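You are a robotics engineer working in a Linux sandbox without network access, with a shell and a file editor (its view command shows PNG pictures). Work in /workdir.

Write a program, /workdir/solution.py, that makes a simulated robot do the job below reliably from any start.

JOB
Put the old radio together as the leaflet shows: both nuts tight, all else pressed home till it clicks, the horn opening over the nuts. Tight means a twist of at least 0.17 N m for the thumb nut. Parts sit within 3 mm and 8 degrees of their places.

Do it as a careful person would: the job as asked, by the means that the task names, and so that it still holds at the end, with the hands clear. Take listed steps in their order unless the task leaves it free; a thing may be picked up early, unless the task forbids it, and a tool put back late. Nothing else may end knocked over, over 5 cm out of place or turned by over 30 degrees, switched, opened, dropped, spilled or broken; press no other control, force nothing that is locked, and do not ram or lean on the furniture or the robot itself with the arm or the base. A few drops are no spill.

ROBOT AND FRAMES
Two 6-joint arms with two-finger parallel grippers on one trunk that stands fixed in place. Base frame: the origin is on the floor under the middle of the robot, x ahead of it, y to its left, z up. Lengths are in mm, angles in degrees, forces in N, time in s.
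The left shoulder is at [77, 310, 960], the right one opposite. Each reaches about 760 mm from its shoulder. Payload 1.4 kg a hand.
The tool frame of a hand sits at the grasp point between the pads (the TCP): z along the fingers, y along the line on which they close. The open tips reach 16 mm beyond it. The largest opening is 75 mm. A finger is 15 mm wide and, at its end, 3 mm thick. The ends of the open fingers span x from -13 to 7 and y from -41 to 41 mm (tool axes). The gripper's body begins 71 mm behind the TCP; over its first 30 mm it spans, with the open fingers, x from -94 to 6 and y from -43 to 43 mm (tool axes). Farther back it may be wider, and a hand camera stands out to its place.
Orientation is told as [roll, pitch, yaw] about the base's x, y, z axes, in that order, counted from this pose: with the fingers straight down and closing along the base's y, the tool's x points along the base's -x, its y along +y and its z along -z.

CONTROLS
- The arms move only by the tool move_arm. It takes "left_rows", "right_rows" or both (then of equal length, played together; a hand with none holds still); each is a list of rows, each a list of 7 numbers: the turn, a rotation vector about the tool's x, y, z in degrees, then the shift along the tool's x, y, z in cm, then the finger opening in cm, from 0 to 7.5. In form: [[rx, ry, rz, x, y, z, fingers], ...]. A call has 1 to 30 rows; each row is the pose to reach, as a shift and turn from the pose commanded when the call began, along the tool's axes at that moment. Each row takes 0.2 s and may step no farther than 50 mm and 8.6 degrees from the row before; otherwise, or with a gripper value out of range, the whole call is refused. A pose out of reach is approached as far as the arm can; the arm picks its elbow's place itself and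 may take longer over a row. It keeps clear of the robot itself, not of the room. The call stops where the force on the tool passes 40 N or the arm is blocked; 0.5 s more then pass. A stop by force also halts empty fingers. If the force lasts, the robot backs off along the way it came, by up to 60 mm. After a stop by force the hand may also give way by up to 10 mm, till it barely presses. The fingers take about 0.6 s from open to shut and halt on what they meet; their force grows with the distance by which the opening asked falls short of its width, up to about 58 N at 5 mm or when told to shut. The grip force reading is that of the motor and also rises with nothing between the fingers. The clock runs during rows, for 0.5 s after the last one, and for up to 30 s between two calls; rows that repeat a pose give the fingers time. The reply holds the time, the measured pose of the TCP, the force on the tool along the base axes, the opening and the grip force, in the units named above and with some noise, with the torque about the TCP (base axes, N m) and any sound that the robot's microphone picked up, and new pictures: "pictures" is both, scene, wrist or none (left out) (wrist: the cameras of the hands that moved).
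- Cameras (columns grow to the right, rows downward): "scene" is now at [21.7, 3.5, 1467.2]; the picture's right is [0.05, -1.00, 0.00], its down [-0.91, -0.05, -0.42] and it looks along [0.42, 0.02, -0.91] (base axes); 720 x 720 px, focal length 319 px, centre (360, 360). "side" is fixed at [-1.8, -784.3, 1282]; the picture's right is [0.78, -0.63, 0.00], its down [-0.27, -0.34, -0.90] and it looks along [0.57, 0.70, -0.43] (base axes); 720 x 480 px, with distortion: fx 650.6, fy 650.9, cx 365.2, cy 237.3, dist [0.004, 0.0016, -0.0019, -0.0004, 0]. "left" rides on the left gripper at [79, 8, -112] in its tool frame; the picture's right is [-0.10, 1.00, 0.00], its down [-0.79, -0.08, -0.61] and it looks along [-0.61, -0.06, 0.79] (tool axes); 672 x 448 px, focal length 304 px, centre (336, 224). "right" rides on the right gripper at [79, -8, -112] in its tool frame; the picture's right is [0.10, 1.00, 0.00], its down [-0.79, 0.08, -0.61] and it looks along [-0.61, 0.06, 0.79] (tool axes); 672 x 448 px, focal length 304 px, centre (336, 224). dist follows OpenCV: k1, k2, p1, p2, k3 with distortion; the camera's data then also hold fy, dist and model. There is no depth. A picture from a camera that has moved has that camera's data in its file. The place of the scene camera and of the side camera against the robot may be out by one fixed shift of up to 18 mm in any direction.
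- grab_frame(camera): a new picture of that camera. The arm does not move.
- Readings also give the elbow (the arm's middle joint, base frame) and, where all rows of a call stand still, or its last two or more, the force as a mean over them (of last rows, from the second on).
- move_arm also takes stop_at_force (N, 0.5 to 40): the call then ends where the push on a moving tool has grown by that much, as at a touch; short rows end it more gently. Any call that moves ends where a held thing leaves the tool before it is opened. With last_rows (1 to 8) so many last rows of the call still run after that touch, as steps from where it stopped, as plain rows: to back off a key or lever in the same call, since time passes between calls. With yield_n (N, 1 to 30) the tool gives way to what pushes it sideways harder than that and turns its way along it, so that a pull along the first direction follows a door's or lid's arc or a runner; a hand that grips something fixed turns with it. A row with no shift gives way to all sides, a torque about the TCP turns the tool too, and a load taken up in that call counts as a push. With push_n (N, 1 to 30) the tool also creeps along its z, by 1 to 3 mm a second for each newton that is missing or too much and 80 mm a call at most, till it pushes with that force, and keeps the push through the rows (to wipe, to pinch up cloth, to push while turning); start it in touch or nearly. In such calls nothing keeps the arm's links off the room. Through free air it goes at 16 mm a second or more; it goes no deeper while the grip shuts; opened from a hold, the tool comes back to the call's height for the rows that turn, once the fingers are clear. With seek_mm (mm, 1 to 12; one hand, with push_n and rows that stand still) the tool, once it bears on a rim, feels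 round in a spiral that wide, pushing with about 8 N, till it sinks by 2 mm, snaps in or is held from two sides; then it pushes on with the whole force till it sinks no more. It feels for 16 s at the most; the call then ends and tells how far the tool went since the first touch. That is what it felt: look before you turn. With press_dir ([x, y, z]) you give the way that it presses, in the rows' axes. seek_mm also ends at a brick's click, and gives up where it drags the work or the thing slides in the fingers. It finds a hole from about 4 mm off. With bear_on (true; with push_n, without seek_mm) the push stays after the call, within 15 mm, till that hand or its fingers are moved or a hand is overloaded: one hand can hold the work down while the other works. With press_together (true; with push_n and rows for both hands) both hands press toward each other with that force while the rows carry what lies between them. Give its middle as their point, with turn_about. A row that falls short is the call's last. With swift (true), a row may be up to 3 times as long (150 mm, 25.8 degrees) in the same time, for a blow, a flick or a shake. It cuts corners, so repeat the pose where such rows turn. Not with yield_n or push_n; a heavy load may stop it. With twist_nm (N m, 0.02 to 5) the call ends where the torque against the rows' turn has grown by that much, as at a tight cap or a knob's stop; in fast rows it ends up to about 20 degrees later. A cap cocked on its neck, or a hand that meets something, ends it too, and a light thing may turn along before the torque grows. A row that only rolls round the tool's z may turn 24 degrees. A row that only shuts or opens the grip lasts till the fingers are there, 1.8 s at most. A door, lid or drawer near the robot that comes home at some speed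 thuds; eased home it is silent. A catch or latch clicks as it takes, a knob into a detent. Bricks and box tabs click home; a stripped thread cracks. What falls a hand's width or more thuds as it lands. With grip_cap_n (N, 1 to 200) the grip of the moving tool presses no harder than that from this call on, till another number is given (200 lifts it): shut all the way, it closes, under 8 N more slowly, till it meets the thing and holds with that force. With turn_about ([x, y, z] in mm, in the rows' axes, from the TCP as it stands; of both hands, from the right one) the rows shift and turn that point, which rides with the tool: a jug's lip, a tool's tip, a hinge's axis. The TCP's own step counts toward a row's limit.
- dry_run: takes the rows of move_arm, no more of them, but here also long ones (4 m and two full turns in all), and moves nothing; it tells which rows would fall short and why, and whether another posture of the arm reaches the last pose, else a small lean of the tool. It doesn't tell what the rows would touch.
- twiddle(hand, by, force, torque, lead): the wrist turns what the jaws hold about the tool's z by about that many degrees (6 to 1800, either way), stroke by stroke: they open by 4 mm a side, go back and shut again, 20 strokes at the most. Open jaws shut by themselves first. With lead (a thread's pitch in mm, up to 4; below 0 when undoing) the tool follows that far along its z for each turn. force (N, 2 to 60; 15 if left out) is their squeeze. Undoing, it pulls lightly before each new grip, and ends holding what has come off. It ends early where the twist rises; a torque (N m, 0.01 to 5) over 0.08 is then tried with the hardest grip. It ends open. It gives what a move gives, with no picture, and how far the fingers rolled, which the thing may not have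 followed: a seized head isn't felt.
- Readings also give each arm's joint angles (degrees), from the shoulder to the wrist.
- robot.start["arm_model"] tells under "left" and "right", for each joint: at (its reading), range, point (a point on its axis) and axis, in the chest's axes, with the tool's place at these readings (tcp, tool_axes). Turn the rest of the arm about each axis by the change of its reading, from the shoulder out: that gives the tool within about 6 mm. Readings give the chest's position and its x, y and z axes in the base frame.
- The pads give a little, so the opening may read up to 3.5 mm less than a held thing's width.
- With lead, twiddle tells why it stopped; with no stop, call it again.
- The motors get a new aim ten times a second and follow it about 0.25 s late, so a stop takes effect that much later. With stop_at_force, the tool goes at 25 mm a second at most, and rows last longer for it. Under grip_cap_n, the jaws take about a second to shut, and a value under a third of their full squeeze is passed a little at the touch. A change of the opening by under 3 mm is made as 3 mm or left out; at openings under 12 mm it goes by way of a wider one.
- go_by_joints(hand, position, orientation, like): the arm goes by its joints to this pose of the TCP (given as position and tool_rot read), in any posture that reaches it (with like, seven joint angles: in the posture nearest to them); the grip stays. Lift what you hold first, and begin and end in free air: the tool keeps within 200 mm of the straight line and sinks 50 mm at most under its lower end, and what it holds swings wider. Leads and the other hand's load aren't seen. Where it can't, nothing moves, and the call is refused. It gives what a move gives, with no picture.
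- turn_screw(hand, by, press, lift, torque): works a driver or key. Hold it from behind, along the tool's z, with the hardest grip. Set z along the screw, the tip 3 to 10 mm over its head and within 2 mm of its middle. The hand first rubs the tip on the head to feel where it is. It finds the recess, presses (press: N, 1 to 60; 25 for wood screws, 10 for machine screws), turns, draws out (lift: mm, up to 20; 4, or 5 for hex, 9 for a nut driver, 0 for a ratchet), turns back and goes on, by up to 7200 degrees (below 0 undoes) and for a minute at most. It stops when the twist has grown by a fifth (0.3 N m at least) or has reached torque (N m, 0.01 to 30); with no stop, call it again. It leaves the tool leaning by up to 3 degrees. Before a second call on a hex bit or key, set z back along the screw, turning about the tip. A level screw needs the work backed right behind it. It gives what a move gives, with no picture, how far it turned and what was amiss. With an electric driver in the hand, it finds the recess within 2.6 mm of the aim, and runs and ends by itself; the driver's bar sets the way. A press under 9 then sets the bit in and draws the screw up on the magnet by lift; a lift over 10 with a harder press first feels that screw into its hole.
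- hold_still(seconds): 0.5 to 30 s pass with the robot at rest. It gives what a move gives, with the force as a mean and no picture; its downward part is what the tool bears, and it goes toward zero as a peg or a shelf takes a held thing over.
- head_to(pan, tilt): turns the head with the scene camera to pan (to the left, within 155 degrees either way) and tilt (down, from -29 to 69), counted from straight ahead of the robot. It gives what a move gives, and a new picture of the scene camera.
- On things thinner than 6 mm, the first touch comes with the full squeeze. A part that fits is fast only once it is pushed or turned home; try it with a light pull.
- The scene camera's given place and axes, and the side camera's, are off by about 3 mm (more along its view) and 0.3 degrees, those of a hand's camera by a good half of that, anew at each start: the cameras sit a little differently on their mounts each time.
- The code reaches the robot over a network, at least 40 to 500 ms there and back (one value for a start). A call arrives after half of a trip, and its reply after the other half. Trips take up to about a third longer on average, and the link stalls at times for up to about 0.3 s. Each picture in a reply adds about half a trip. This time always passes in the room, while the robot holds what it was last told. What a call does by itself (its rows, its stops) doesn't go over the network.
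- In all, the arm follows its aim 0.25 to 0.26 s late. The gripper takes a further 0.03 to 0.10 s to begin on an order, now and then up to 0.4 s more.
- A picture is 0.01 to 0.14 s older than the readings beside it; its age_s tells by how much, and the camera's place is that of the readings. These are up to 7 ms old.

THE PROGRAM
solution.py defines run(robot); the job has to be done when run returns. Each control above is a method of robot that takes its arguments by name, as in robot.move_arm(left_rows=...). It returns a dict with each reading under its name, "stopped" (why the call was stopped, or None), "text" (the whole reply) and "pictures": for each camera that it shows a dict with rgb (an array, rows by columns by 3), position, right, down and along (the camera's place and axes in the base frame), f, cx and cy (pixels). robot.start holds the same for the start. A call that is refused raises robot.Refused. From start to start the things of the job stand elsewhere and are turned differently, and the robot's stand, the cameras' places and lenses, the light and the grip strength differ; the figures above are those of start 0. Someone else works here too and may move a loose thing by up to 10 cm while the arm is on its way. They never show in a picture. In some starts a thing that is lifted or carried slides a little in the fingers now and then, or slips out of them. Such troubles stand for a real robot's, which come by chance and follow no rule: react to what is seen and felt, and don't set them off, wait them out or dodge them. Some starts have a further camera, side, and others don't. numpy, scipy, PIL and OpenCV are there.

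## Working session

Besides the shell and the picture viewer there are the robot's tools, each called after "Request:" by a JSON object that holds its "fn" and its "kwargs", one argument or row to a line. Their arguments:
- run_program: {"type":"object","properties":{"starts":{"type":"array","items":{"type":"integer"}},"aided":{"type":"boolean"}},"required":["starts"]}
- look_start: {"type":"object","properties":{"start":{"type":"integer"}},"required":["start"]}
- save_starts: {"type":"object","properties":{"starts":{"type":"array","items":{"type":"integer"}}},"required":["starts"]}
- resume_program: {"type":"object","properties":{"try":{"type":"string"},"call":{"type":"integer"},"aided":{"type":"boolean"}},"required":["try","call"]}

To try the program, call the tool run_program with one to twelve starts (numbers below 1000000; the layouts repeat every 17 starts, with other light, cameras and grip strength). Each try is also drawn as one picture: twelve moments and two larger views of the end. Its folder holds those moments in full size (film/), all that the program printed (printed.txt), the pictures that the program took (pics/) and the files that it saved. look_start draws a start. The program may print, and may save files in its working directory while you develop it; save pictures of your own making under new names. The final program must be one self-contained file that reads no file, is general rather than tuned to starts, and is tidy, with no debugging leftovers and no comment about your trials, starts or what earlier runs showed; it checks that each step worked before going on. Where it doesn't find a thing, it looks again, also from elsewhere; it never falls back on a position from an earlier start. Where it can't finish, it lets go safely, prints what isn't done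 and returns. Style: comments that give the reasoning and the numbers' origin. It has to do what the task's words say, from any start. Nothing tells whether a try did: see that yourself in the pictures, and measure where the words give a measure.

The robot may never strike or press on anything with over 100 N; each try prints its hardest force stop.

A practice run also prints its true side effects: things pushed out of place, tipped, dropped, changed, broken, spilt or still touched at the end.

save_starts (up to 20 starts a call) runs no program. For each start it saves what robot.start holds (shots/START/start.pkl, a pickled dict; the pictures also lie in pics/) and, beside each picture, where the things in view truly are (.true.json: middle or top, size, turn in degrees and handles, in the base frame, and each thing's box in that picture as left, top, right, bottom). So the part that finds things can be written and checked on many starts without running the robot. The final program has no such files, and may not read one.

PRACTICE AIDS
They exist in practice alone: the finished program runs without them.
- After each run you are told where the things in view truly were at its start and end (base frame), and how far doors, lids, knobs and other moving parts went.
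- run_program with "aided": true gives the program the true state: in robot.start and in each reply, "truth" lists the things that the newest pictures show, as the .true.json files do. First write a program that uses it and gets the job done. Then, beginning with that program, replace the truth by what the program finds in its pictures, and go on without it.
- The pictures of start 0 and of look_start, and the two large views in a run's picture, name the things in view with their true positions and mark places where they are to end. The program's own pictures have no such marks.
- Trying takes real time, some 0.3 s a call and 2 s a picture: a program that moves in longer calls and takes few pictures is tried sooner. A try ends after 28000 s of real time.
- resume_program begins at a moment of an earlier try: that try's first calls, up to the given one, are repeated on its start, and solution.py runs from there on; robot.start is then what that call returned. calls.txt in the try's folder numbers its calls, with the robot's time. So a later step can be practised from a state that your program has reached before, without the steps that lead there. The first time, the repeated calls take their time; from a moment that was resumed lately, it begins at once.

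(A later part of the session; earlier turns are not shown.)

```bash
cd /workdir; cat src/d_arm.py; cat src/z_debug.py; cat dev/x6.py dev/looks.py
```

```text
# ---------------------------------------------------------------------------------------------
# The arms. Joints: swing, shoulder, elbow, wrist pitch, wrist yaw, roll. The lengths and
# ranges are those of robot.start["arm_model"].
# ---------------------------------------------------------------------------------------------

UPPER_ARM, FOREARM, WRIST, HAND = 264.0, np.array([245.0, 0, 60]), 74.0, np.array([44, 0, 166.3])
FINGERS_DOWN = np.diag([-1.0, 1, -1, 1])
STRETCHED = np.degrees(np.arctan2(FOREARM[2], FOREARM[0]))
# Besides the ranges: the elbow grows sluggish within 12 degrees of straight, and near a wrist
# yaw of 90 the pitch and the roll fall into one line.
JOINTS_LOW = np.array([-100, -86, STRETCHED + 12, -88, -78, -118])
JOINTS_HIGH = np.array([100, 116, 170, 88, 78, 118])
# How far each joint's friction lets the command stand off before it follows, in degrees.
JOINT_PLAY = np.array([0.05, 0.18, 0.18, 0.2, 0.24, 0.18])
# The joints as springs, in N m per degree: the turn of the command that a measured push takes.
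STIFFNESS = np.radians([290, 290, 280, 10.5, 10.5, 10.5])


class Setback(Exception):
    """A step went wrong in a way that another try may mend."""


def about(axis, degrees):
    """turn() for one of the three axes, quick on large stacks."""
    i, j = (axis + 1) % 3, (axis + 2) % 3
    T = np.zeros(np.shape(degrees) + (4, 4))
    T[..., axis, axis] = T[..., 3, 3] = 1
    T[..., i, i] = T[..., j, j] = np.cos(np.radians(degrees))
    T[..., j, i] = np.sin(np.radians(degrees))
    T[..., i, j] = -T[..., j, i]
    return T


def finger_section(z):
    """A finger is a wedge: its extent along the tool's x, and its thickness, at this z."""
    return -1 - 0.85 * (16 - z), 7.0, np.interp(z, [-49, -18, 16], [25, 6, 3])


def hand_balls():
    """Balls that fill the shut hand and its camera: x, y, z in the tool's frame, the radius,
    and the share of the opening by which each moves along y."""
    balls = []
    for z in (14.5, 11, 7, 2, -4, -11, -18, -27, -38, -50, -62):
        back, front, thick = finger_section(z)
        r = thick / 2
        for x in spaced(back + r, front - r, max(4, (16 - z) / 3)):
            balls += [(x, side * r, z, r, side / 2) for side in (-1, 1)]
    balls += [(-88, side * 12, -64, 12, side / 2) for side in (-1, 1)]
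    balls += [(x, y, -83, 19, 0) for x, y in grid((-76, -54, -32, -10), (-25, 0, 25))]
    balls += [(x, y, z, 9, 0) for x, y, z in grid((-87, 1), (-36, 36), (-72, -94))]
    balls += [(-44, 0, -120, 38, 0), (-44, 0, -166, 50, 0), (10, 0, -130, 14, 0),
              (35, 0, -128, 14, 0), (60, 0, -125, 16, 0), (85, 0, -120, 29, 0)]
    return np.array(balls, float)


HAND_BALLS = hand_balls()


def hand_at(gap):
    return HAND_BALLS[:, :3] + np.multiply.outer(gap, np.outer(HAND_BALLS[:, 4], Y))


def hand_hulls(gap):
    """Convex pieces, in the tool's frame, of what the hand hides from its own camera."""
    def section(z, side):
        back, front, thick = finger_section(z)
        return grid((back, front), side * (gap / 2 + np.array([0, thick])), [z])

    return [grid((-94, 8), (-45, 45), (-66, -110))] + [
        np.vstack([section(z, side) for z in zs])
        for side in (-1, 1) for zs in ((16, -18), (-18, -49, -71))]


class Arm:
    """One arm. Joint angles are as the motors read them; tool poses are the calibrated ones."""

    def __init__(self, robot, name):
        self.robot, self.name, self.side = robot, name, 1 if name == "left" else -1
        self.base = np.array([60, 300 * self.side, 960.0])
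        self.parked = np.array([55 * self.side, 0, 90, 80, 0, 0.0])
        self.reply, self.gap = robot.start, 75.0
        # The joint angles last aimed at, and the command that was given for them.
        self.aim = self.command = self.q
        # Where the camera is meant to sit, from the task's figures.
        s = self.side
        axes = np.array([[-0.098 * s, 0.9952, 0], [-0.7868, -0.0773 * s, -0.6124],
                         [-0.6094, -0.0603 * s, 0.7906]]).T
        self.mount = rigid(pose(axes, (79, 7.7 * s, -112.3)))
        # Calibrated: joint offsets (6), the base's shift, the camera's shift and its turn.
        self.errors = np.zeros(15)
        # The table's colour in this camera; the thing in the hand, its pose in the tool as it was
        # taken or has slid to, and that pose as last seen.
        self.wood = self.held = self.anchor = self.grip = None
        # The poses of part and tool when it was taken, and the sounds since they were last asked.
        self.taken, self.heard = None, ""

    def links(self, q, errors=None):
        """The frames of the elbow, the wrist's pitch joint and the tool."""
        errors = self.errors if errors is None else errors
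        q = np.moveaxis(q + errors[:6], -1, 0)
        elbow = (shift(self.base + errors[6:9]) @ about(2, q[0]) @ shift(20 * X) @ about(1, q[1])
                 @ shift(UPPER_ARM * Z) @ about(1, q[2] - 90))
        wrist = elbow @ shift(FOREARM) @ about(1, q[3] - 90)
        return elbow, wrist, (wrist @ shift(-WRIST * Z) @ about(0, q[4]) @ FINGERS_DOWN
                              @ about(2, q[5]) @ shift(HAND))

    def tool(self, q=None, errors=None):
        return self.links(self.q if q is None else q, errors)[2]

    def camera(self, q, errors=None):
        errors = self.errors if errors is None else errors
        return self.tool(q, errors) @ shift(errors[9:12]) @ self.mount @ turn(errors[12:])

    def joints(self, T, errors=None):
        """The joint angles for tool poses; the elbow comes out near 0 for those out of reach."""
        errors = self.errors if errors is None else errors
        centre, x, z = carry(T, -HAND) - self.base - errors[6:9], T[..., :3, 0], T[..., :3, 2]
        swung = np.arctan2(centre[..., 1], centre[..., 0])
        out = np.stack([np.cos(swung), np.sin(swung), 0 * swung], -1)
        left = np.cross(Z, out)
        yaw = (z * left).sum(-1)
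        along = unit(z - left * yaw[..., None])
        ahead = (along * out).sum(-1)
        r, h = (centre * out).sum(-1) - 20 - WRIST * ahead, centre[..., 2] - WRIST * along[..., 2]
        fore = np.linalg.norm(FOREARM)
        cos = (r * r + h * h - UPPER_ARM ** 2 - fore ** 2) / (2 * UPPER_ARM * fore)
        bend = np.arccos(np.clip(cos, -1, 1))
        shoulder = np.arctan2(r, h) - np.arctan2(fore * np.sin(bend), UPPER_ARM + fore * np.cos(bend))
        elbow = bend + np.radians(STRETCHED)
        pitch = np.arctan2(-along[..., 2], ahead) - shoulder - elbow + np.pi / 2
        x0 = np.cross(left, along)
        roll = np.arctan2((x * np.cross(z, x0)).sum(-1), (x * x0).sum(-1))
        return np.degrees(np.stack([swung, shoulder, elbow * (cos < 1), pitch,
                                    np.arcsin(np.clip(yaw, -1, 1)), roll], -1)) - errors[:6]

    def slack(self, q):
        """Degrees left to the nearest end of a range, as the joint reads and as it stands."""
        off = self.errors[:6]
        return np.minimum(q + np.minimum(off, 0) - JOINTS_LOW,
                          JOINTS_HIGH - q - np.maximum(off, 0)).min(-1)

    def balls(self, q, gap, loaded=False):
        """Centres and radii of balls round hand, wrist, forearm and, if loaded, the held part."""
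        elbow, wrist, tool = self.links(q)
        groups = [(carry(tool, hand_at(gap)), HAND_BALLS[:, 3]),
                  (carry(wrist, [(0, 0, 0), (45, 0, -30), (50, 0, -74)]), [55, 38, 38]),
                  (carry(elbow, [(110, 0, 60), (175, 0, 60)]), [48, 48])]
        if loaded:
            points = carry(self.grip, self.held.kind.shape.sparse)
            groups.append((carry(tool, points), np.ones(len(points))))
        return np.concatenate([g[0] for g in groups], -2), np.concatenate([g[1] for g in groups])

    @property
    def q(self):
        """The joints' readings, by way of the tool's pose, which is given more finely."""
        rot = Rotation.from_euler("xyz", self.reply[self.name + "_tool_rot"], degrees=True)
        read = pose(rot.as_matrix(), self.reply[self.name + "_position"]) @ FINGERS_DOWN
        return self.joints(read, np.zeros(15))

    @property
    def opening(self):
        return self.reply[self.name + "_finger_gap"]

    @property
    def torque(self):
        return np.array(self.reply[self.name + "_wrist_torque"])

    @property
    def away(self):
        return np.abs(self.q - self.parked).max() < 3

    @property
    def part(self):
        """The held part's pose."""
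        return self.tool() @ self.grip

    @property
    def loaded(self):
        """No grip is narrower than 11 mm, and the pads give by 3.5 mm at most."""
        return self.held is not None and self.opening > 6

    def play(self, commands, gaps=None, **options):
        """Gives the joints these commands, a row each. Tells whether the call ran through."""
        read = self.tool(np.vstack([self.command, commands]), np.zeros(15))
        moves = inv(read[0]) @ read[1:]
        gaps = np.clip(np.broadcast_to(self.gap if gaps is None else gaps, len(moves)), 0, 75)
        rows = np.c_[turn_of(moves), moves[:, :3, 3] / 10, gaps / 10]
        try:
            self.reply = self.robot.move_arm(**{self.name + "_rows": rows.tolist()}, **options)
        except self.robot.Refused as refusal:
            self.aim = self.q
            raise Setback(f"a move was refused ({refusal})")
        self.gap, self.command = gaps[-1], commands[-1]
        self.heard += str(self.reply.get("heard", ""))
        # A stop, or a row out of reach, makes the measured pose the commanded one.
        if self.reply["stopped"] or "is now the measured" in self.reply["text"]:
            self.aim = self.command = self.q
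        return not self.reply["stopped"]

    def led(self, path):
        """The commands that take the joints along a path: each leads its joint by its play."""
        lead, leads = np.clip(self.command - self.aim, -JOINT_PLAY, JOINT_PLAY), []
        for step in np.diff(np.vstack([self.aim, path]), axis=0):
            lead = np.clip(lead + 6 * step, -JOINT_PLAY, JOINT_PLAY)
            leads.append(lead)
        return path + leads

    def follow(self, path, free=True, **options):
        """Goes through these joint angles, a row each; `free` if it ends touching nothing."""
        # After a push the command may be more than a row away from where the joints stand.
        rows = int(self.effort(np.array([self.command, path[0]]))[0]) + 1
        path = np.vstack([np.linspace(self.command, path[0], rows + 1)[1:], path[1:]])
        for first in range(0, len(path), 30):
            some = path[first:first + 30]
            commands, self.aim = self.led(some), some[-1]
            if not self.play(commands, **options):
                return False
        if free:
            # What is still missing is sag. Booking the command as if it had been meant for where
            # the arm has got to makes up for that from here on.
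            self.aim, self.command = self.q, self.command + self.q - self.aim
        return True

    def effort(self, path):
        """Each step in rows. One may take 50 mm and 8.6 degrees, less some room for the lead."""
        tools = self.tool(path)
        return np.max([np.linalg.norm(np.diff(tools[:, :3, 3], axis=0), axis=1) / 44,
                       np.linalg.norm(turn_of(inv(tools[:-1]) @ tools[1:]), axis=1) / 7.2,
                       np.abs(np.diff(path, axis=0)).max(1) / 8], 0)

    def paced(self, path, speed):
        """Rows along a closely sampled path that ease in and out, at a share of the top speed."""
        done = np.r_[0, np.cumsum(self.effort(path) / speed + 1e-9)]
        steps = np.r_[0.5, np.ones(max(0, int(np.ceil(done[-1] - 1.3)))), 0.6, 0.2, 0]
        marks = np.cumsum(steps) / steps.sum() * done[-1]
        return np.array([np.interp(marks, done, column) for column in path.T]).T

    def travel(self, path, speed=1.0, **options):
        return self.follow(self.paced(np.vstack([self.command, path]), speed), **options)

    def reaching(self, tools):
        """The joint angles for a row of tool poses that starts nearby."""
        path = self.joints(tools)
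        # The soft ends of the ranges lie some degrees inside the real ones.
        if self.slack(path).min() < min(-3, self.slack(self.q) - 1):
            raise Setback("the way is out of reach")
        return path

    def straight(self, *poses, speed=0.3, **options):
        ends = (self.tool(),) + poses
        tools = np.concatenate([line(A, B, 4, 2) for A, B in zip(ends, poses)])
        return self.travel(self.reaching(tools), speed, **options)

    def wound(self, q, force, point=(0, 0, 0)):
        """The command that pushes with this force (N, a vector) while the joints stand at q.

        A plain move downward would fold the soft wrist and shove the part sideways. So each joint
        is wound up by just the torque that the force, through `point` of the tool, asks of it.
        """
        tools = self.tool(q[..., None, :] + np.vstack([np.zeros(6), 0.01 * np.eye(6)]))
        work = (carry(tools, point) * force[..., None, :]).sum(-1) / 1000
        return q + (work[..., 1:] - work[..., :1]) / np.radians(0.01) / STIFFNESS

    @property
    def thrust(self):
        """The way to push: down, or toward the horn's plug, as the horn would swivel otherwise."""
        return unit(self.part[:3, 3] - self.tool()[:3, 3]) if self.held.kind is HORN else -Z

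    def bear(self, T, force):
        """Aims the held part at the pose T nearby and pushes it down."""
        self.aim = self.joints(T @ inv(self.grip))
        wound = np.clip(self.wound(self.aim, force * self.thrust, self.grip[:3, 3]),
                        JOINTS_LOW - (0, 0, 8, 0, 0, 0), JOINTS_HIGH)
        return self.play(self.paced(np.linspace(self.command, wound, 10), 0.5))

    @property
    def strained(self):
        """The tool's pose under a push: the gears give by 7 % of the lag, which no reading shows."""
        return self.tool(self.q - 0.07 * (self.command - self.q))

    def couple(self, force):
        """The torque on the held part beyond that of this push. Readings are good to 0.15 N m."""
        lever = (self.part[:3, 3] - self.tool()[:3, 3]) / 1000
        torque = self.torque + np.cross(lever, force * self.thrust)
        return torque - np.clip(torque, -0.15, 0.15)

    def fingers(self, gap, **options):
        self.play(np.tile(self.command, (2, 1)), gap, **options)

    def picture(self):
        return self.robot.grab_frame(camera=self.name)["pictures"][self.name]


import os, pickle, time, traceback
np.set_printoptions(precision=1, suppress=True, linewidth=200)
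_LOG = open("log.txt", "a")
_N = [0]


def say(*a):
    print("%6.1f" % (time.time() - _T0[0]), *a, file=_LOG, flush=True)


_T0 = [time.time()]


def _six(T):
    return "%s %s" % (T[:3, 3], turn_of(T))


def _overlay(view, items, name, text="", pad=25, size=(420, 320), flip=True):
    im = np.clip(view.rgb, 0, 255).astype(np.uint8)
    im[view.free == 0] = im[view.free == 0] * .75 + (0, 0, 40)
    uv = np.vstack([view.project(carry(T, s.edges(carry(inv(T), view.eye))[0]))[0] for s, T in items] + [np.zeros((0, 2))])
    wh = np.array(im.shape[1::-1])
    uv = uv[((uv >= 0) & (uv < wh)).all(1)]
    lo, hi = (np.zeros(2, int), wh) if len(uv) == 0 else (np.clip(uv.min(0) - pad, 0, wh - 20).astype(int), (uv.max(0) + pad).astype(int))
    im = im[lo[1]:hi[1], lo[0]:hi[0]]
    k = min(size[0] / im.shape[1], size[1] / im.shape[0])
    im = cv2.resize(im, None, fx=k, fy=k, interpolation=cv2.INTER_CUBIC)
    for a in np.round((uv - lo + .5) * k - .5).astype(int):
        if 0 <= a[0] < im.shape[1] and 0 <= a[1] < im.shape[0]:
            im[a[1]:a[1] + 1 + (k > 2), a[0]:a[0] + 1 + (k > 2)] = (0, 255, 255)
    im = np.ascontiguousarray(im[::-1, ::-1] if flip else im)
    _N[0] += 1
    cv2.putText(im, "%d %s %s" % (_N[0], name, text), (3, 13), 0, .45, (255, 255, 0), 1, cv2.LINE_AA)
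    os.makedirs("o", exist_ok=True)
    cv2.imwrite("o/%04d_%s.jpg" % (_N[0], name), im[:, :, ::-1], [1, 92])
    return "#%d" % _N[0]


def TRACE(what, *a):
    if what in ("socket", "loose", "held", "calibration", "seated", "horn"):
        text = " ".join("%.2f" % x for x in a[3:])
        say("  ", what, _overlay(a[0], [a[1:3]], what, text), text, a[2][:3, 3], "z", np.round(a[2][:3, 2], 2).tolist())
    elif what == "horns":
        for view, found in zip(a[0], a[3]):
            TRACE("horn", view, a[1], a[2], found)
    elif what == "survey":
        view = View(a[1])
        view.T = a[0].head_error @ view.T
        say(what, _overlay(view, a[0].standing(), what, size=(1100, 500), flip=False), "cabinet", _six(a[0].cabinet),
            [t.kind.name for t in a[0].things if t.T is None and t.place is None])
    elif what == "look":
        os.makedirs("looks", exist_ok=True)
        spy = a[1].robot
        pickle.dump(dict(_state(a[0], [a[1]]), hand=a[1].name, reply={k: v for k, v in a[1].reply.items() if k != "pictures"}, truth=spy.last.get("truth"),
                         picture=dict(spy.last["pictures"][a[1].name], rgb=cv2.imencode(".jpg", spy.last["pictures"][a[1].name]["rgb"][:, :, ::-1], [1, 98, cv2.IMWRITE_JPEG_SAMPLING_FACTOR, cv2.IMWRITE_JPEG_SAMPLING_FACTOR_444])[1])),
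                    open("looks/%04d.pkl" % spy.n, "wb"))
        say("   look", spy.n)
    elif what in ("dip", "light", "push"):
        arm, seat, r = a[0], a[1], a[0].reply
        if what == "push" and arm.held.kind is HORN and "truth" in arm.robot.start:
            truth = arm.robot.grab_frame(camera="left" if arm.name == "right" else "right").get("truth") or []
            a += ([(t["centre"], t["yaw"], t["tilt"]) for t in truth if "horn" in t["name"]], (arm.strained - seat @ inv(arm.grip))[:3, 3])
        say("   ", what, a[2:] if what == "push" else a[3], "->", (arm.part - seat)[:3, 3] - (0 if what == "push" else a[2] * Z), "turn", turn_of(arm.part @ inv(seat)), "F", r[arm.name + "_ft_force"], "T", r[arm.name + "_wrist_torque"], "lag", arm.command - arm.q, arm.heard)
    elif what == "lined up":
        say("  lined up: tilt %.0f" % angle(a[1].tool()[:3, 2], -Z), "eye", (inv(a[0].bench.cabinet) @ a[1].camera(a[1].q))[:3, 3] - (inv(a[0].bench.cabinet) @ a[2])[:3, 3], "gap", a[1].opening)
        if not a[3]:
            keep_state(a[0], "lined%d" % a[0].bench.things.index(a[1].held))
    elif what == "fitted":
        w, arm, thing = a
        view = w.bench.look(arm)
        cab = w.bench.find_socket(view, arm, thing.place[:3, 3])
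        if cab is not None:
            seat = cab @ thing.place
            T, found, _ = view.fit(thing.kind.shape, seat, seat, (2, 2, 2, 2, 2, 4), (3, 3, 2, 2, 1, 1, 1))
            TRACE("seated", view, thing.kind.shape, T, found)
            say("FITTED", thing.kind.name, "rel", _six(inv(seat) @ T), "truth", _truth_off(w, thing))
        keep_state(w, "done%d" % w.bench.things.index(thing))
    elif what == "nut":
        w, arm, thing, tight = a
        truth = []
        if tight or thing.turned > 1800:
            w.robot.grab_frame(camera=arm.name)
            truth = _truth_off(w, thing)
        say("  nut turned", thing.turned, "tight", tight, truth)
    elif what == "SETBACK" and not isinstance(a[0], Setback):
        say("SETBACK CRASH", "".join(traceback.format_exception(a[0])))
    elif what == "errors":
        say("  ", what, a[0].name, a[0].errors, "rms %.2f" % np.sqrt(np.mean(a[1] ** 2)))
    elif what == "plan":
        G = a[0].kind.grips[a[2]]
        say("PLAN", a[0].kind.name, "LR"[a[1]], "grip", a[2], "at", G[:3, 3], "z", np.round(G[:3, 2], 2).tolist(), "cost %.1f take %.1f put %.1f" % a[3:6], "final" if a[6] else "spare")
    else:
        say(" ", what, *[_six(x) if isinstance(x, np.ndarray) and x.shape == (4, 4) else "%s gap %.1f" % (x.name, x.opening) if isinstance(x, Arm)
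                         else x.kind.name if isinstance(x, Thing) else "%.2f" % x if isinstance(x, float) else x for x in a])


class Spy:
    """Logs every call and keeps the pictures' data."""

    def __init__(self, robot):
        self.robot, self.start, self.Refused, self.n, self.last = robot, robot.start, robot.Refused, 0, robot.start
        self.calls = open("replies.txt", "a")

    def __getattr__(self, name):
        def call(**kw):
            r = self.last = getattr(self.robot, name)(**kw)
            self.n += 1
            opts = {k: (len(v) if k.endswith("rows") and isinstance(v, list) else np.round(v, 2).tolist() if isinstance(v, list) else v) for k, v in kw.items()}
            print("=== %d %s %s\n%s" % (self.n, name, opts, r["text"]), file=self.calls, flush=True)
            if r.get("stopped"):
                say("  call", self.n, "STOPPED", r["stopped"])
            return r
        return call


def _state(bench, arms):
    return dict(bench={k: v for k, v in vars(bench).items() if k not in ("things", "before")}, things=[(t.T, t.place) for t in bench.things], turned=[t.turned for t in bench.things],
                arms=[dict(errors=a.errors, gap=a.gap, aim=a.aim, command=a.command, wood=a.wood, grip=a.grip, anchor=a.anchor, taken=a.taken, held=bench.things.index(a.held) if a.held else None) for a in arms])


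def _truth_off(w, thing):
    word = thing.kind.name.split()[-1]
    truth = w.robot.last.get("truth") or []
    return [(t["centre"], t["yaw"], t["tilt"]) for t in truth if word in t["name"] and np.linalg.norm((np.array(t["centre"]) - (w.bench.cabinet @ thing.place)[:3, 3])[:2]) < 30]


def keep_state(w, name):
    pickle.dump(dict(_state(w.bench, w.arms), before=w.bench.before.astype(np.uint8)), open("state_%s.pkl" % name, "wb"))
    say("STATE", name, "call", w.robot.n)


def load_state(w, path):
    state = pickle.load(open(path, "rb"))
    vars(w.bench).update(state["bench"])
    w.bench.before = state.get("before")
    for t, (T, place) in zip(w.bench.things, state["things"]):
        t.T, t.place = T, place
    for t, turned in zip(w.bench.things, state.get("turned", [])):
        t.turned = turned
    for a, s in zip(w.arms, state["arms"]):
        vars(a).update(s, held=None if s["held"] is None else w.bench.things[s["held"]])

PATIENCE = 6


def run(robot):
    w = Worker(Spy(robot))
    w.get_ready()
    keep_state(w, "ready")
    for n, thing in enumerate(w.bench.things[:12]):
        say("STEP", n, thing.kind.name)
        say("RESULT", n, w.mount(thing))
    w.stand_down()
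    w.survey()
"""saved hand looks -> bench, arm, view"""
exec(open('/workdir/dev/lib.py').read())
class _R: start={h+k:v for h in('left','right') for k,v in(('_tool_rot',[0,0,0]),('_position',[300,0,1000]))}
def load_look(path,look=True):
    S=pickle.load(open(path,'rb'));b=Bench();vars(b).update(S['bench'])
    for t,(T,place) in zip(b.things,S['things']): t.T,t.place=T,place
    a=Arm(_R,S['hand']);s=S['arms'][0];vars(a).update(s,held=None if s['held'] is None else b.things[s['held']]);a.reply=S['reply']
    p=dict(S['picture'],rgb=cv2.imdecode(S['picture']['rgb'],1)[:,:,::-1].copy());a.picture=lambda:p
    return b,a,(b.look(a) if look else View(p,a.camera(a.q))),S['truth']
```

```bash
cd /workdir; grep -n "SETBACK\|STEP\|RESULT" runs/023_start46/log.txt | tail -20; grep -n "not where" runs/023_start46/log.txt
```

```text
385: 822.6 RESULT 3 True
386: 822.6 STEP 4 cream knob
441: 888.9 RESULT 4 True
442: 888.9 STEP 5 red valve
508: 960.8 RESULT 5 True
509: 960.8 STEP 6 silver valve
602:1061.5 RESULT 6 True
603:1061.5 STEP 7 gold valve
681:1160.1 RESULT 7 True
682:1160.1 STEP 8 silver valve
772:1274.3 RESULT 8 True
773:1274.3 STEP 9 green coil
856:1364.6 RESULT 9 True
857:1364.6 STEP 10 blue coil
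931:1427.6 RESULT 10 True
932:1427.6 STEP 11 horn
1011:1493.5   SETBACK it is not where it was
1046:1521.4   SETBACK it is not where it was
1081:1547.6   SETBACK it is not where it was
1209:1684.7 RESULT 11 True
1011:1493.5   SETBACK it is not where it was
1046:1521.4   SETBACK it is not where it was
1081:1547.6   SETBACK it is not where it was
```

```bash
cd /workdir; sed -n 960,1125p runs/023_start46/log.txt | cut -c1-200
```

```text
1440.4    loose #432 0.85 1277.06 0.80 [ 611.1 -363.9  781.3] z [-1.0, -0.07, 0.02]
1440.6    loose #433 0.83 1282.60 0.80 [ 611.3 -364.   780.3] z [-1.0, -0.07, 0.03]
1448.5 PLAN horn R grip 369 at [-16.8   0.   79.8] z [0.64, 0.0, -0.77] cost 30.2 take 1.3 put 1.1 spare
1455.8    look 636
1456.0    loose #434 0.52 [ 613.5 -361.7  783.4] z [-1.0, -0.08, 0.01]
1456.1    loose #435 0.57 [ 616.3 -363.1  781.5] z [-1.0, -0.06, 0.02]
1456.2    loose #436 0.39 [ 631.4 -371.2  762.3] z [-0.99, -0.0, 0.13]
1456.2   take horn [-2.6  0.9  5.4] [0.5 0.2 0.2]
1457.7   at grip horn [ 2.8  0.9 -0.3] [-0.2  0.3  0.2]
1458.4   at grip horn [-1.   0.3  0.4] [-0.2  0.3 -0.1]
1459.4   gripped right gap 15.7 horn 15.80
1462.4    look 641
1462.5    held #437 0.64 253.28 [ 612.5 -365.1  812.5] z [-1.0, -0.06, 0.05]
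1462.6    held #438 0.12 227.92 [ 596.8 -364.7  915. ] z [-0.54, 0.02, -0.84]
1467.9    look 643
1468.1    held #439 0.67 206.89 [ 452.8 -362.6  779.8] z [-0.02, 0.01, 1.0]
1468.2    held #440 0.32 249.34 [ 460.9 -336.8  747.8] z [-0.08, -0.13, 0.99]
1470.5   laid right gap 15.7 [-7.9  0.6  0.4] [0.  0.3 0.3] [-0.3  0.3 -0.2 -0.2  0.4  0.1]
1476.5    look 649
1476.7    loose #441 0.62 715.97 1.00 [ 455.1 -363.   741.1] z [-0.0, -0.0, 1.0]
1476.9    loose #442 0.22 197.22 0.90 [ 417.5 -336.   787.9] z [0.83, -0.56, -0.0]
1477.0    loose #443 0.19 120.15 0.90 [ 420.5 -334.2  788.7] z [0.82, -0.58, -0.0]
1477.1    loose #444 0.24 -104.69 0.42 [ 483.4 -390.5  787.3] z [-0.71, 0.7, 0.0]
1477.3    loose #445 0.22 14.98 0.90 [ 405.5 -332.8  789.7] z [0.86, -0.51, -0.02]
1477.4    loose #446 0.16 -120.00 0.10 [ 441.  -365.7  786.7] z [-0.29, 0.96, -0.0]
1477.5    loose #447 0.16 -200.01 0.90 [ 520.4 -372.2  788.6] z [-0.88, 0.48, -0.01]
1477.7    loose #448 0.65 702.59 0.90 [ 454.  -361.9  741.6] z [0.0, -0.0, 1.0]
1477.8    loose #449 0.64 650.67 0.90 [ 454.2 -362.   741.2] z [0.01, -0.01, 1.0]
1477.9    loose #450 0.25 143.93 0.90 [ 453.2 -361.7  742.6] z [0.0, 0.03, 1.0]
1478.0    loose #451 0.51 506.76 0.90 [ 459.3 -365.8  741.5] z [-0.02, 0.01, 1.0]
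1478.2    loose #452 0.25 137.54 0.90 [ 453.2 -361.6  742.7] z [0.0, 0.02, 1.0]
1478.3    loose #453 0.15 -82.17 0.90 [ 426.9 -326.6  742.4] z [0.0, 0.0, 1.0]
1478.5    loose #454 0.33 -123.06 0.90 [ 491.1 -400.3  759.7] z [-0.66, 0.7, 0.28]
1478.6    loose #455 0.21 121.10 0.90 [ 428.8 -352.1  761.1] z [0.85, -0.45, 0.26]
1478.7    loose #456 0.20 -85.70 0.90 [ 433.3 -301.4  761.6] z [0.65, -0.71, 0.26]
1478.9    loose #457 0.14 -29.76 0.90 [ 409.3 -338.3  762.4] z [0.82, -0.51, 0.26]
1479.0    loose #458 0.33 -98.07 0.90 [ 490.1 -397.6  761. ] z [-0.68, 0.69, 0.27]
1479.1    loose #459 0.14 -201.58 0.32 [ 507.4 -332.1  761.6] z [-0.94, 0.22, 0.26]
1479.3    loose #460 0.12 -301.43 0.75 [ 472.2 -261.9  762.4] z [0.34, -0.94, 0.08]
1479.4    loose #461 0.13 43.20 0.75 [ 422.  -337.9  763.6] z [0.76, -0.65, 0.06]
1479.6    loose #462 0.14 -117.51 0.75 [ 394.6 -261.   762.1] z [0.64, -0.76, 0.07]
1479.8    loose #463 0.16 -134.72 0.75 [ 388.9 -272.3  763. ] z [0.69, -0.72, 0.06]
1479.9    loose #464 0.71 780.66 0.80 [ 457.1 -364.7  735.7] z [0.01, -0.01, 1.0]
1480.0    loose #465 0.74 775.20 0.80 [ 457.2 -364.9  734.3] z [0.02, -0.02, 1.0]
1480.1    loose #466 0.74 784.81 0.80 [ 457.7 -365.4  733.7] z [0.02, -0.01, 1.0]
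1480.2    loose #467 0.76 802.79 0.80 [ 456.7 -364.6  736. ] z [0.01, -0.01, 1.0]
1486.9 PLAN horn R grip 392 at [-28.2   0.  148.2] z [-0.64, -0.0, -0.77] cost 10.9 take 2.2 put 8.6 final
1493.1    look 651
1493.2    loose #468 0.19 [ 452.9 -367.8  736. ] z [0.0, -0.01, 1.0]
1493.3    loose #469 0.11 [ 465.3 -357.1  732.7] z [0.03, -0.01, 1.0]
1493.5    loose #470 0.28 [ 483.1 -355.5  743.9] z [-0.19, 0.14, 0.97]
1493.5   SETBACK it is not where it was
1499.0 survey #471 cabinet [526.5 -85.6 806.8] [ 0.  -0.  -0.4] []
1502.0    look 656
1502.4    loose #472 0.75 826.47 1.00 [ 454.8 -359.1  737.2] z [0.02, 0.0, 1.0]
1502.6    loose #473 0.15 -139.63 0.00 [ 514.2 -237.6  788.9] z [0.06, -1.0, -0.01]
1502.8    loose #474 0.07 -296.10 0.90 [ 321.  -355.4  789.5] z [1.0, 0.06, -0.01]
1502.9    loose #475 0.12 -25.62 0.90 [ 419.8 -370.2  784.7] z [0.91, 0.42, 0.03]
1503.1    loose #476 0.14 -139.92 0.21 [ 490.3 -371.3  787.8] z [-0.98, 0.22, 0.01]
1503.2    loose #477 0.10 -77.06 0.90 [ 416.6 -371.5  788.3] z [0.92, 0.38, -0.0]
1503.3    loose #478 0.14 -179.11 0.66 [ 503.8 -364.3  788.1] z [-0.99, 0.11, 0.0]
1503.5    loose #479 0.69 755.90 0.90 [ 453.2 -359.   740.2] z [0.0, -0.0, 1.0]
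1503.6    loose #480 0.70 722.38 0.90 [ 453.2 -359.1  740.3] z [0.0, -0.0, 1.0]
1503.7    loose #481 0.32 153.15 0.90 [ 451.5 -359.6  742.7] z [-0.0, 0.01, 1.0]
1503.8    loose #482 0.47 498.96 0.90 [ 451.5 -359.7  742.6] z [-0.02, 0.01, 1.0]
1503.9    loose #483 0.32 161.06 0.90 [ 451.5 -359.5  742.6] z [-0.0, 0.01, 1.0]
1504.0    loose #484 0.29 39.26 0.90 [ 460.5 -358.3  742.2] z [0.01, 0.0, 1.0]
1504.2    loose #485 0.16 -98.81 0.00 [ 524.  -442.   761.2] z [0.28, 0.92, 0.27]
1504.3    loose #486 0.13 -148.21 0.00 [ 533.5 -237.9  760. ] z [-0.13, -0.95, 0.27]
1504.4    loose #487 0.16 230.43 0.00 [ 427.7 -371.9  761.2] z [0.85, 0.45, 0.27]
1504.5    loose #488 0.21 -55.24 0.90 [ 417.5 -357.6  762.1] z [0.96, -0.08, 0.27]
1504.7    loose #489 0.16 -113.07 0.33 [ 492.6 -363.1  761.6] z [-0.96, 0.13, 0.26]
1504.8    loose #490 0.09 -120.09 0.30 [ 492.  -361.3  761.6] z [-0.95, 0.14, 0.27]
1505.0    loose #491 0.12 -145.13 0.00 [ 532.  -446.   762.6] z [-0.14, 0.99, 0.07]
1505.1    loose #492 0.10 -256.27 0.00 [ 442.4 -198.2  763.1] z [-0.42, -0.9, 0.07]
1505.3    loose #493 0.20 -103.24 0.00 [ 526.  -247.5  760.5] z [0.1, -0.99, 0.09]
1505.4    loose #494 0.13 -179.79 0.42 [ 324.8 -385.3  761.5] z [0.75, 0.66, 0.08]
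1505.5    loose #495 0.76 800.41 0.80 [ 454.4 -359.2  737.6] z [0.01, 0.0, 1.0]
1505.6    loose #496 0.74 827.08 0.80 [ 454.4 -359.1  738. ] z [0.01, 0.0, 1.0]
1505.7    loose #497 0.74 787.87 0.80 [ 454.6 -359.1  737.6] z [0.01, 0.0, 1.0]
1505.8    loose #498 0.75 814.61 0.80 [ 454.3 -359.1  737.8] z [0.01, 0.0, 1.0]
1513.8 PLAN horn R grip 393 at [-28.3   0.  148.7] z [-0.5, -0.0, -0.87] cost 13.2 take 1.9 put 9.3 final
1521.0    look 658
1521.2    loose #499 0.16 [ 451.  -363.   737.4] z [0.01, 0.01, 1.0]
1521.3    loose #500 0.22 [ 458.9 -351.1  739.9] z [0.03, 0.0, 1.0]
1521.4    loose #501 0.15 [ 451.2 -394.8  741. ] z [0.03, 0.47, 0.88]
1521.4   SETBACK it is not where it was
1526.0 survey #502 cabinet [526.5 -85.6 806.8] [ 0.  -0.  -0.4] []
1528.9    look 662
1529.1    loose #503 0.75 835.67 1.00 [ 453.7 -358.1  736.5] z [0.02, 0.0, 1.0]
1529.3    loose #504 0.12 -71.41 0.00 [ 513.2 -230.2  789.5] z [-0.01, -1.0, -0.01]
1529.4    loose #505 0.11 52.01 0.77 [ 423.9 -369.4  783.8] z [0.86, 0.5, 0.04]
1529.5    loose #506 0.17 -136.45 0.00 [ 551.4 -424.5  788.6] z [-0.2, 0.98, 0.01]
1529.6    loose #507 0.07 -307.29 0.90 [ 321.  -344.6  787.3] z [1.0, -0.04, 0.01]
1529.7    loose #508 0.14 -161.80 0.90 [ 514.1 -436.3  790. ] z [0.27, 0.96, -0.02]
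1529.9    loose #509 0.16 -437.65 0.90 [ 629.6 -383.3  786.5] z [-1.0, -0.08, 0.01]
1530.0    loose #510 0.61 742.09 0.90 [ 451.5 -358.3  741. ] z [-0.0, -0.01, 1.0]
1530.1    loose #511 0.57 671.25 0.90 [ 450.8 -358.6  742. ] z [-0.0, -0.01, 1.0]
1530.3    loose #512 0.32 185.53 0.90 [ 450.3 -359.2  742.5] z [0.0, 0.01, 1.0]
1530.4    loose #513 0.62 680.93 0.90 [ 451.3 -358.4  741.1] z [0.0, -0.01, 1.0]
1530.5    loose #514 0.33 188.98 0.90 [ 450.4 -359.2  742.8] z [-0.01, 0.01, 1.0]
1530.6    loose #515 0.28 54.35 0.90 [ 460.3 -356.7  741.8] z [0.0, -0.0, 1.0]
1530.8    loose #516 0.12 -84.34 0.00 [ 505.8 -440.1  760.6] z [0.27, 0.93, 0.26]
1531.0    loose #517 0.15 -67.33 0.00 [ 522.5 -444.7  760. ] z [0.15, 0.95, 0.27]
1531.1    loose #518 0.12 -156.32 0.00 [ 538.3 -231.3  761.1] z [-0.28, -0.92, 0.27]
1531.2    loose #519 0.18 229.05 0.00 [ 432.8 -370.5  760.3] z [0.8, 0.53, 0.27]
1531.3    loose #520 0.17 47.69 0.90 [ 429.1 -366.2  761.8] z [0.91, 0.31, 0.26]
1531.5    loose #521 0.14 -251.32 0.68 [ 489.  -358.3  763.4] z [-0.97, 0.06, 0.24]
1531.7    loose #522 0.20 11.46 0.00 [ 604.7 -434.1  761.5] z [-0.65, 0.76, 0.07]
1531.8    loose #523 0.21 -338.67 0.00 [ 546.9 -250.   763. ] z [-0.89, -0.45, 0.07]
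1532.0    loose #524 0.18 -75.88 0.00 [ 509.8 -241.4  762.8] z [0.21, -0.98, 0.07]
1532.1    loose #525 0.15 -170.14 0.00 [ 413.8 -389.2  762.7] z [0.52, 0.85, 0.06]
1532.2    loose #526 0.75 859.07 0.80 [ 453.9 -358.1  736.4] z [0.02, 0.0, 1.0]
1532.4    loose #527 0.72 827.30 0.80 [ 454.3 -358.2  735.4] z [0.02, 0.01, 1.0]
1532.5    loose #528 0.74 826.91 0.80 [ 453.6 -358.1  736.8] z [0.01, 0.0, 1.0]
1532.6    loose #529 0.72 837.04 0.80 [ 454.1 -358.1  735.9] z [0.02, 0.0, 1.0]
1540.3 PLAN horn R grip 347 at [-28.3  -0.1 148.7] z [-0.51, -0.17, -0.85] cost 14.9 take 3.1 put 8.8 final
1547.2    look 664
1547.4    loose #530 0.29 [ 452.2 -362.   738. ] z [0.02, 0.0, 1.0]
1547.5    loose #531 0.19 [ 460.9 -333.7  724.8] z [0.03, 0.03, 1.0]
1547.6    loose #532 0.23 [ 453.1 -407.3  752.9] z [0.06, 0.56, 0.83]
1547.6   SETBACK it is not where it was
1552.5 survey #533 cabinet [526.5 -85.6 806.8] [ 0.  -0.  -0.4] []
1555.3    look 668
1555.5    loose #534 0.76 810.61 1.00 [ 454.1 -358.8  736.8] z [0.02, 0.0, 1.0]
1555.7    loose #535 0.16 -164.92 0.00 [ 500.7 -237.8  788.5] z [0.22, -0.97, -0.01]
1555.8    loose #536 0.15 57.92 0.90 [ 427.6 -367.8  785.6] z [0.88, 0.47, 0.03]
1555.9    loose #537 0.06 -311.44 0.90 [ 321.7 -368.9  788.3] z [0.99, 0.13, -0.0]
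1556.0    loose #538 0.12 -170.39 0.10 [ 483.5 -371.5  788.4] z [-0.96, 0.26, -0.0]
1556.2    loose #539 0.11 -92.77 0.90 [ 418.2 -381.9  787.2] z [0.82, 0.57, 0.0]
1556.3    loose #540 0.16 -170.26 0.47 [ 497.9 -370.3  789.7] z [-0.99, 0.17, -0.02]
1556.4    loose #541 0.68 755.42 0.90 [ 452.2 -358.7  740.2] z [0.01, -0.0, 1.0]
1556.6    loose #542 0.68 723.38 0.90 [ 452.3 -358.7  740.3] z [0.0, -0.0, 1.0]
1556.7    loose #543 0.30 145.22 0.90 [ 451.2 -359.1  742.3] z [-0.01, 0.0, 1.0]
1556.8    loose #544 0.52 628.78 0.90 [ 451.4 -359.1  741.9] z [-0.01, 0.0, 1.0]
1556.9    loose #545 0.30 135.69 0.90 [ 451.  -359.2  742.5] z [-0.0, 0.01, 1.0]
1557.0    loose #546 0.27 32.93 0.90 [ 461.4 -357.6  743.1] z [0.02, -0.0, 1.0]
1557.2    loose #547 0.16 196.55 0.00 [ 426.6 -373.6  761.3] z [0.83, 0.49, 0.27]
1557.3    loose #548 0.15 -126.00 0.00 [ 525.2 -238.   760.8] z [-0.04, -0.96, 0.27]
1557.5    loose #549 0.14 227.67 0.00 [ 428.1 -370.7  760.8] z [0.84, 0.47, 0.27]
1557.6    loose #550 0.17 -91.47 0.90 [ 404.2 -353.8  760.1] z [0.96, -0.1, 0.27]
1557.7    loose #551 0.20 -109.49 0.23 [ 487.8 -363.8  763.2] z [-0.95, 0.18, 0.25]
1557.8    loose #552 0.15 -133.17 0.36 [ 493.1 -361.2  763. ] z [-0.96, 0.12, 0.25]
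1558.0    loose #553 0.12 -136.87 0.00 [ 527.  -444.7  761.3] z [-0.11, 0.99, 0.08]
1558.2    loose #554 0.12 -308.52 0.41 [ 501.6 -273.3  763.8] z [-0.93, -0.37, 0.06]
1558.3    loose #555 0.16 -172.52 0.00 [ 498.4 -249.9  762.7] z [0.33, -0.94, 0.08]
1558.5    loose #556 0.19 -173.29 0.00 [ 341.2 -354.6  763.7] z [0.91, 0.41, 0.06]
1558.6    loose #557 0.77 823.98 0.80 [ 453.8 -358.7  737.5] z [0.01, 0.0, 1.0]
1558.7    loose #558 0.75 853.30 0.80 [ 454.2 -358.7  736.8] z [0.02, 0.0, 1.0]
1558.8    loose #559 0.77 806.09 0.80 [ 453.7 -358.7  737.7] z [0.01, 0.0, 1.0]
1558.9    loose #560 0.76 840.96 0.80 [ 454.1 -358.7  737.1] z [0.02, 0.0, 1.0]
1567.0 PLAN horn R grip 286 at [-16.3   0.5 150.5] z [-0.5, -0.61, -0.61] cost 16.6 take 5.6 put 10.0 final
1575.5    look 670
1575.7    loose #561 0.30 [ 452.2 -364.2  740.7] z [0.02, 0.03, 1.0]
1575.8    loose #562 0.73 [ 453.  -364.6  742.8] z [-0.0, 0.01, 1.0]
1575.9    loose #563 0.73 [ 453.  -364.6  742.8] z [-0.0, 0.01, 1.0]
1575.9   take horn [-8.6  1.4 -3. ] [-0.7 -0.9  1.4]
1578.0   at grip horn [-0.5  0.5 -0. ] [-0.1 -0.  -0.4]
1579.0   gripped right gap 27.4 horn 26.00
1581.9    look 674
1582.0    held #564 0.54 782.89 [ 449.6 -364.1  773.9] z [0.02, 0.0, 1.0]
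1582.2    held #565 0.70 992.56 [ 445.9 -364.4  774.4] z [0.05, -0.01, 1.0]
1582.2   slid [-2.1  4.4 -0.5] [ 2.3 -0.1  2.2]
1589.2    look 677
1589.2   posts 147 9.03 [[-226.48103489720717, 154.40449492819943, 178.46596383540782], [-148.55518545163784, 246.66607635927357, 172.2055016111159]] [1. 1.] [1.6 1.6]
1595.6    look 679
```

```bash
cd /workdir; R=runs/023_start46/o; python dev/mont.py v/m1.jpg 4 1 0 - $R/0434_* $R/0435_* $R/0437_* $R/0439_* $R/0441_* $R/0467_* $R/0468_* $R/0469_* $R/0472_* $R/0499_* $R/0561_* $R/0562_*; sed -n 1,211p src/b_models.py
```

```text
# ---------------------------------------------------------------------------------------------
# The radio. Its sizes were measured in hand-camera pictures.
# The cabinet's frame lies in the middle of its panel: x toward the valves, y toward the coils.
# A part's frame lies at the end that goes in first, with z along the way that it comes out.
# ---------------------------------------------------------------------------------------------

PANEL_HEIGHT = 64
VALVE_SOCKETS = [(42, 135), (42, 75), (42, 15), (42, -45)]
HORN_SOCKET = (40, -122)
COIL_SOCKETS = [(-42, 140), (-42, 92)]
DIALS = [(-42, 35), (-42, -30)]
STUDS = [(-42, -88.4), (-42, -146.4)]


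def cabinet_shape():
    shape = Shape(2).block((-80, -170, -12), (80, 170, 0), PANEL)
    shape.block((-84, -174, -54), (84, 174, -12), BROWN, edged=False)
    shape.block((-89, -179, -PANEL_HEIGHT), (89, 179, -54), BROWN, edged=False)
    for at, colour in zip(VALVE_SOCKETS, (RED, WHITE, BRASS, WHITE)):
        shape.ring((*at, 0), 13.6, 21.2, colour)
    shape.ring((*HORN_SOCKET, 0), 21, 26.2, BRASS)
    for ((x, y), colour), pin in itertools.product(zip(COIL_SOCKETS, (GREEN, BLUE)), (-9, 9)):
        shape.ring((x + pin, y, 0), 2.7, 7.6, colour)
    for at, radius, colour in zip(DIALS, (22.1, 14.2), (BROWN, CREAM)):
        shape.ring((*at, 0), 0, radius, colour)
    for at in DIALS:
        shape.lathe([(0, 0, BRASS), (3, 0, BRASS), (3, 12, BRASS), (0, 13, BRASS)], shift((*at, 0)))
    for at in STUDS:
        shape.lathe([(r, z, BRASS) for r, z in [(0, 0), (7, 0), (7, 2.8), (5.8, 4), (3, 4), (3, 14.3),
                                                (0, 15)]], shift((*at, 0)))
    return shape.done()


def holder_shape():
    """Its top is hardly lighter than the table, so its shaded sides and its holes must tell."""
    shape = Shape(2).block((-35, -60, 0), (35, 60, 20), PINE)
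    for skin in shape.skin:
        skin[skin[:, 2] < 19, 3] = BROWN
    for x, y in grid((-9, 9), (-29, 29)):
        shape.ring((x, y, 20), 0, 3, BROWN)
    return shape.done()


def link_shape():
    shape = Shape().block((-38, -8.9, 0), (38, 8.9, 2), BRASS)
    shape.block((-7.9, -6.9, 2), (7.9, 6.9, 17.6), BLACK, rounded=1.5)
    return shape.ring((-29, 0, 2), 0, 4, BLACK).ring((29, 0, 2), 0, 4, BLACK).done()


def nut_shape():
    return Shape().lathe([(0, 0, BRASS), (6, 0, BRASS), (6, 5, BRASS), (12.4, 5, BRASS),
                          (12.4, 17, BRASS), (3, 17, BLACK), (0, 17, BLACK)]).done()


def knob_shape(skirt, colour):
    return Shape().lathe([(0, 0, colour), (skirt, 0, colour), (skirt, 2.7, colour),
                          (12.4, 3.5, colour), (12.4, 20.3, colour), (11, 23, colour),
                          (7, 23, BRASS), (0, 23, BRASS)]).done()


def valve_shape(colour):
    bulb = [(12.3, 22.4), (16.5, 40), (16.5, 57.6), (10.8, 69.3), (10.8, 81.5), (7, 86.2), (0, 87)]
    return Shape().lathe([(0, 0, BLACK), (12.8, 0, BLACK), (12.8, 22.3, colour)]
                         + [(r, z, colour) for r, z in bulb]).done()


def coil_shape(colour):
    shape = Shape().block((-8, -16, 11.5), (8, 16, 27.4), BLACK, rounded=1.5)
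    shape.lathe([(14, -7, colour), (25.5, -7, colour), (25.5, 7, colour), (14, 7, colour)],
                shift((0, 0, 51)) @ turn(Y, 90))
    for y in (-9, 9):
        shape.lathe([(0, 0, BRASS), (1.4, 0.6, BRASS), (2, 2, BRASS), (2, 12.5, BRASS),
                     (0, 12.5, BRASS)], shift((0, y, 0)))
    return shape.done()


def horn_shape():
    """The bell opens along x."""
    shape = Shape(2).lathe([(0, 0, BRASS), (19.8, 0, BRASS), (19.8, 27.5, BRASS), (0, 27.5, BRASS)])
    shape.pipe([(x, 0, z, r) for x, z, r in [
        (0, 27, 6.6), (0, 52, 7.1), (-1.4, 59, 7.3), (-5.4, 65, 7.4), (-34.3, 94.2, 8.4),
        (-38.6, 100.6, 8.7), (-40, 108, 9), (-40, 138.5, 10.3), (-37.7, 145.6, 10.6),
        (-31.4, 149.5, 10.9), (-27, 150, 11.2)]], BLACK)
    flare = [(0, -30), (9, -30), (11.2, -27), (13.4, -6), (19.3, 9), (26.8, 22), (38.6, 32.6)]
    rim = [(53, 42), (56, 42), (56, 45.3)]
    return shape.lathe([(r, z, BLACK) for r, z in flare] + [(r, z, BRASS) for r, z in rim]
                       + [(53, 45.3, BLACK), (0, 45.3, BLACK)], shift((0, 0, 150)) @ turn(Y, 90)).done()


def pinches(width, middle, closing, in_tool=(0, 0, 4), cost=0.0):
    """The grips that close along `closing` on the part's point `middle`, from every side.

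    That point comes to lie at `in_tool`. Each row: the tool's pose in the part, width, cost.
    """
    frame = shift(middle) @ swing(Y, unit(np.array(closing) + [1e-6, 0, 0]))
    tools = frame @ turn(Y, np.arange(0, 360, 10)) @ shift(-np.array(in_tool))
    return [(T, width, cost) for T in tools]


def around(axis, start, degrees):
    return [carry(turn(axis, d), start) for d in degrees]


class Kind:
    """A sort of part: its shape, how it may lie on the table and how it may be gripped.

    fold:  how many turns about its z leave it looking the same (24 stands for round).
    downs: for each way that it may lie, roughly which of its directions points down. The first
           so many are `usual` and it may be laid down so; the others come only from a fall.
    """

    def __init__(self, name, shape, colour, fold, downs, grips=(), usual=1):
        self.name, self.shape, self.colour, self.round = name, shape, colour, fold == 24
        self.spins, self.usual = turn(Z, np.arange(fold) * 360 / fold), usual
        # The share of its edges that a true fit finds at the least. Chrome shows few of its own,
        # and a coil's ring makes up half of them whichever way its base points.
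        self.least = {CHROME: 0.38, GREEN: 0.62, BLUE: 0.62}.get(colour, 0.5)
        # Against a neighbour it may lean any way: 36 directions are at most 20 degrees from any.
        up = np.linspace(-0.97, 0.97, 7 if self.round else 36)
        ways = carry(turn(Z, 137.5 * np.arange(len(up))) @ turn(Y, np.degrees(np.arccos(up))), Z)
        self.leans = [self.posed(swing(way, -Z)) for way in ways]
        faces = ConvexHull(shape.points).equations
        self.rests = []
        for down in downs:
            # It settles on the face of its hull that lies that way from its middle.
            depth = -(faces[:, :3] @ shape.middle + faces[:, 3])
            face = np.argmax(faces[:, :3] @ np.array(down, float) / depth)
            self.rests.append(self.posed(swing(unit(faces[face, :3] + [1e-6, 0, 0]), -Z)))
        if grips:
            self.grips, self.widths, self.costs = map(np.array, zip(*grips))

    def posed(self, turned):
        """Its pose when it is turned so and touches a table at the origin."""
        T = turned @ shift(-self.shape.middle)
        return shift(-carry(T, self.shape.points)[:, 2].min() * Z) @ T

    def lying(self, at, step, rests=None):
        """Its poses on the table at `at`, turned in steps of so many degrees."""
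        poses = []
        for rest in self.rests if rests is None else rests:
            span = 360 / len(self.spins) if abs(rest[2, 2]) > 0.99 else 360
            poses += list(shift(at) @ turn(Z, np.arange(0, span, step)) @ rest)
        return np.array(poses)


# Low parts are taken with the fingertips, so that these stay 3 mm clear of what lies below.
# Grips that cost 6 are for a part that has fallen on its side or its head.
TIPS, VERY_TIPS = (2, 0, 9), (2, 0, 12)


def valve_kind(name, colour):
    # Its ends are too short to forgive a miss of some mm.
    grips = (pinches(33, (0, 0, 49), Y) + pinches(21.6, (0, 0, 77), Y, TIPS, 3.0)
             + pinches(25.6, (0, 0, 11), Y, TIPS, 2.0))
    return Kind(name, valve_shape(colour), colour, 24, [(1, 0, -0.5), -Z], grips, 2)


def knob_kind(name, skirt, colour):
    grips = pinches(24.8, (0, 0, 14), Y, TIPS) + pinches(2 * skirt, (0, 0, 1.4), Y, TIPS, 6.0)
    return Kind(name, knob_shape(skirt, colour), colour, 24, [-Z, Z, X], grips)


def coil_kind(name, colour):
    grips = pinches(16, (0, 0, 21), X, TIPS, 0.5) + pinches(14, (0, 0, 70), X, cost=0.5)
    grips += pinches(32, (0, 0, 19), Y, VERY_TIPS, 0.5) + pinches(32, (0, 0, 14), Y, VERY_TIPS, 1.0)
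    for slant in (-40, -20, 0, 20, 40):
        grips += pinches(51, (0, 0, 51), carry(turn(X, slant), Y), VERY_TIPS, abs(slant) / 60)
    # With one finger in the ring the hand may stand any way round, which helps in a corner.
    for out in around(X, Z, range(-110, 111, 10)):
        grips += pinches(14, 51 * Z + 18.5 * out, out, VERY_TIPS, 2.5)
    return Kind(name, coil_shape(colour), colour, 2, [X, Y], grips)


def horn_kind():
    grips = []
    for closing in around(Z, Y, range(0, 360, 15)):
        grips += pinches(14, (0, 0, 44), closing, (-2, 0, 2))
        grips += pinches(15.8, (-17, 0, 77), carry(turn(Y, -45), closing), (-2, 0, 2), 0.5)
        grips += pinches(19.3, (-40, 0, 122), closing, (-4, 0, -2), 1.0)
        grips += pinches(22.5, (-31, 0, 148), carry(turn(Y, 70), closing), (-2, 0, 2), 1.0)
        grips += pinches(26, (-19, 0, 150), carry(turn(Y, 90), closing), (-2, 0, 2), 2.5)
    downs = [(1, 0, 0.4), (-0.03, 0, -1), (1, 0, -0.5), Y, -Y]
    return Kind("horn", horn_shape(), BLACK, 1, downs, grips, 3)


CABINET = cabinet_shape()
HOLDER = Kind("coil holder", holder_shape(), BROWN, 2, [-Z])
LINK = Kind("link", link_shape(), BRASS, 2, [-Z, Y, Z],
            pinches(13.8, (0, 0, 12.5), Y, TIPS) + pinches(15.8, (0, 0, 12.5), X, TIPS)
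            + pinches(15.8, (0, 0, 12), X, VERY_TIPS, 6.0) + pinches(17.8, (0, 0, 1), Y, TIPS, 6.0)
            + pinches(17.6, (0, 0, 8.8), Z, VERY_TIPS, 6.0))
NUT = Kind("thumb nut", nut_shape(), BRASS, 24, [-Z, Z, (1, 0, 0.1), (1, 0, -1)],
           pinches(24.8, (0, 0, 12), Y, (1, 0, 9)) + pinches(24.8, (0, 0, 8.5), Y, VERY_TIPS, 6.0))
BROWN_KNOB, CREAM_KNOB = knob_kind("brown knob", 24, BROWN), knob_kind("cream knob", 16, CREAM)
RED_VALVE, GOLD_VALVE = valve_kind("red valve", RED), valve_kind("gold valve", BRASS)
SILVER_VALVE = valve_kind("silver valve", CHROME)
GREEN_COIL, BLUE_COIL = coil_kind("green coil", GREEN), coil_kind("blue coil", BLUE)
HORN = horn_kind()
PARTS = [LINK, NUT, NUT, BROWN_KNOB, CREAM_KNOB, RED_VALVE, SILVER_VALVE, GOLD_VALVE, SILVER_VALVE,
         GREEN_COIL, BLUE_COIL, HORN]


# Where each of these goes, in the leaflet's order: its socket, how far above the panel its lower
# end sits when home and when it first meets rim or pin, and its turn about the upright.
SEATS = ([(np.mean(STUDS, 0), 4, 15, 90)] + [(at, 6, 16, 0) for at in STUDS]
         + [(at, 0, 13, 0) for at in DIALS] + [(at, -11.5, 0, 0) for at in VALVE_SOCKETS]
         + [(at, -11.5, 0, 90) for at in COIL_SOCKETS] + [(HORN_SOCKET, -11.5, 0, 180)])
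DEPTHS = [meets - home for _, home, meets, _ in SEATS]
SEATS = [shift((*at, home)) @ turn(Z, degrees) for at, home, _, degrees in SEATS]
```

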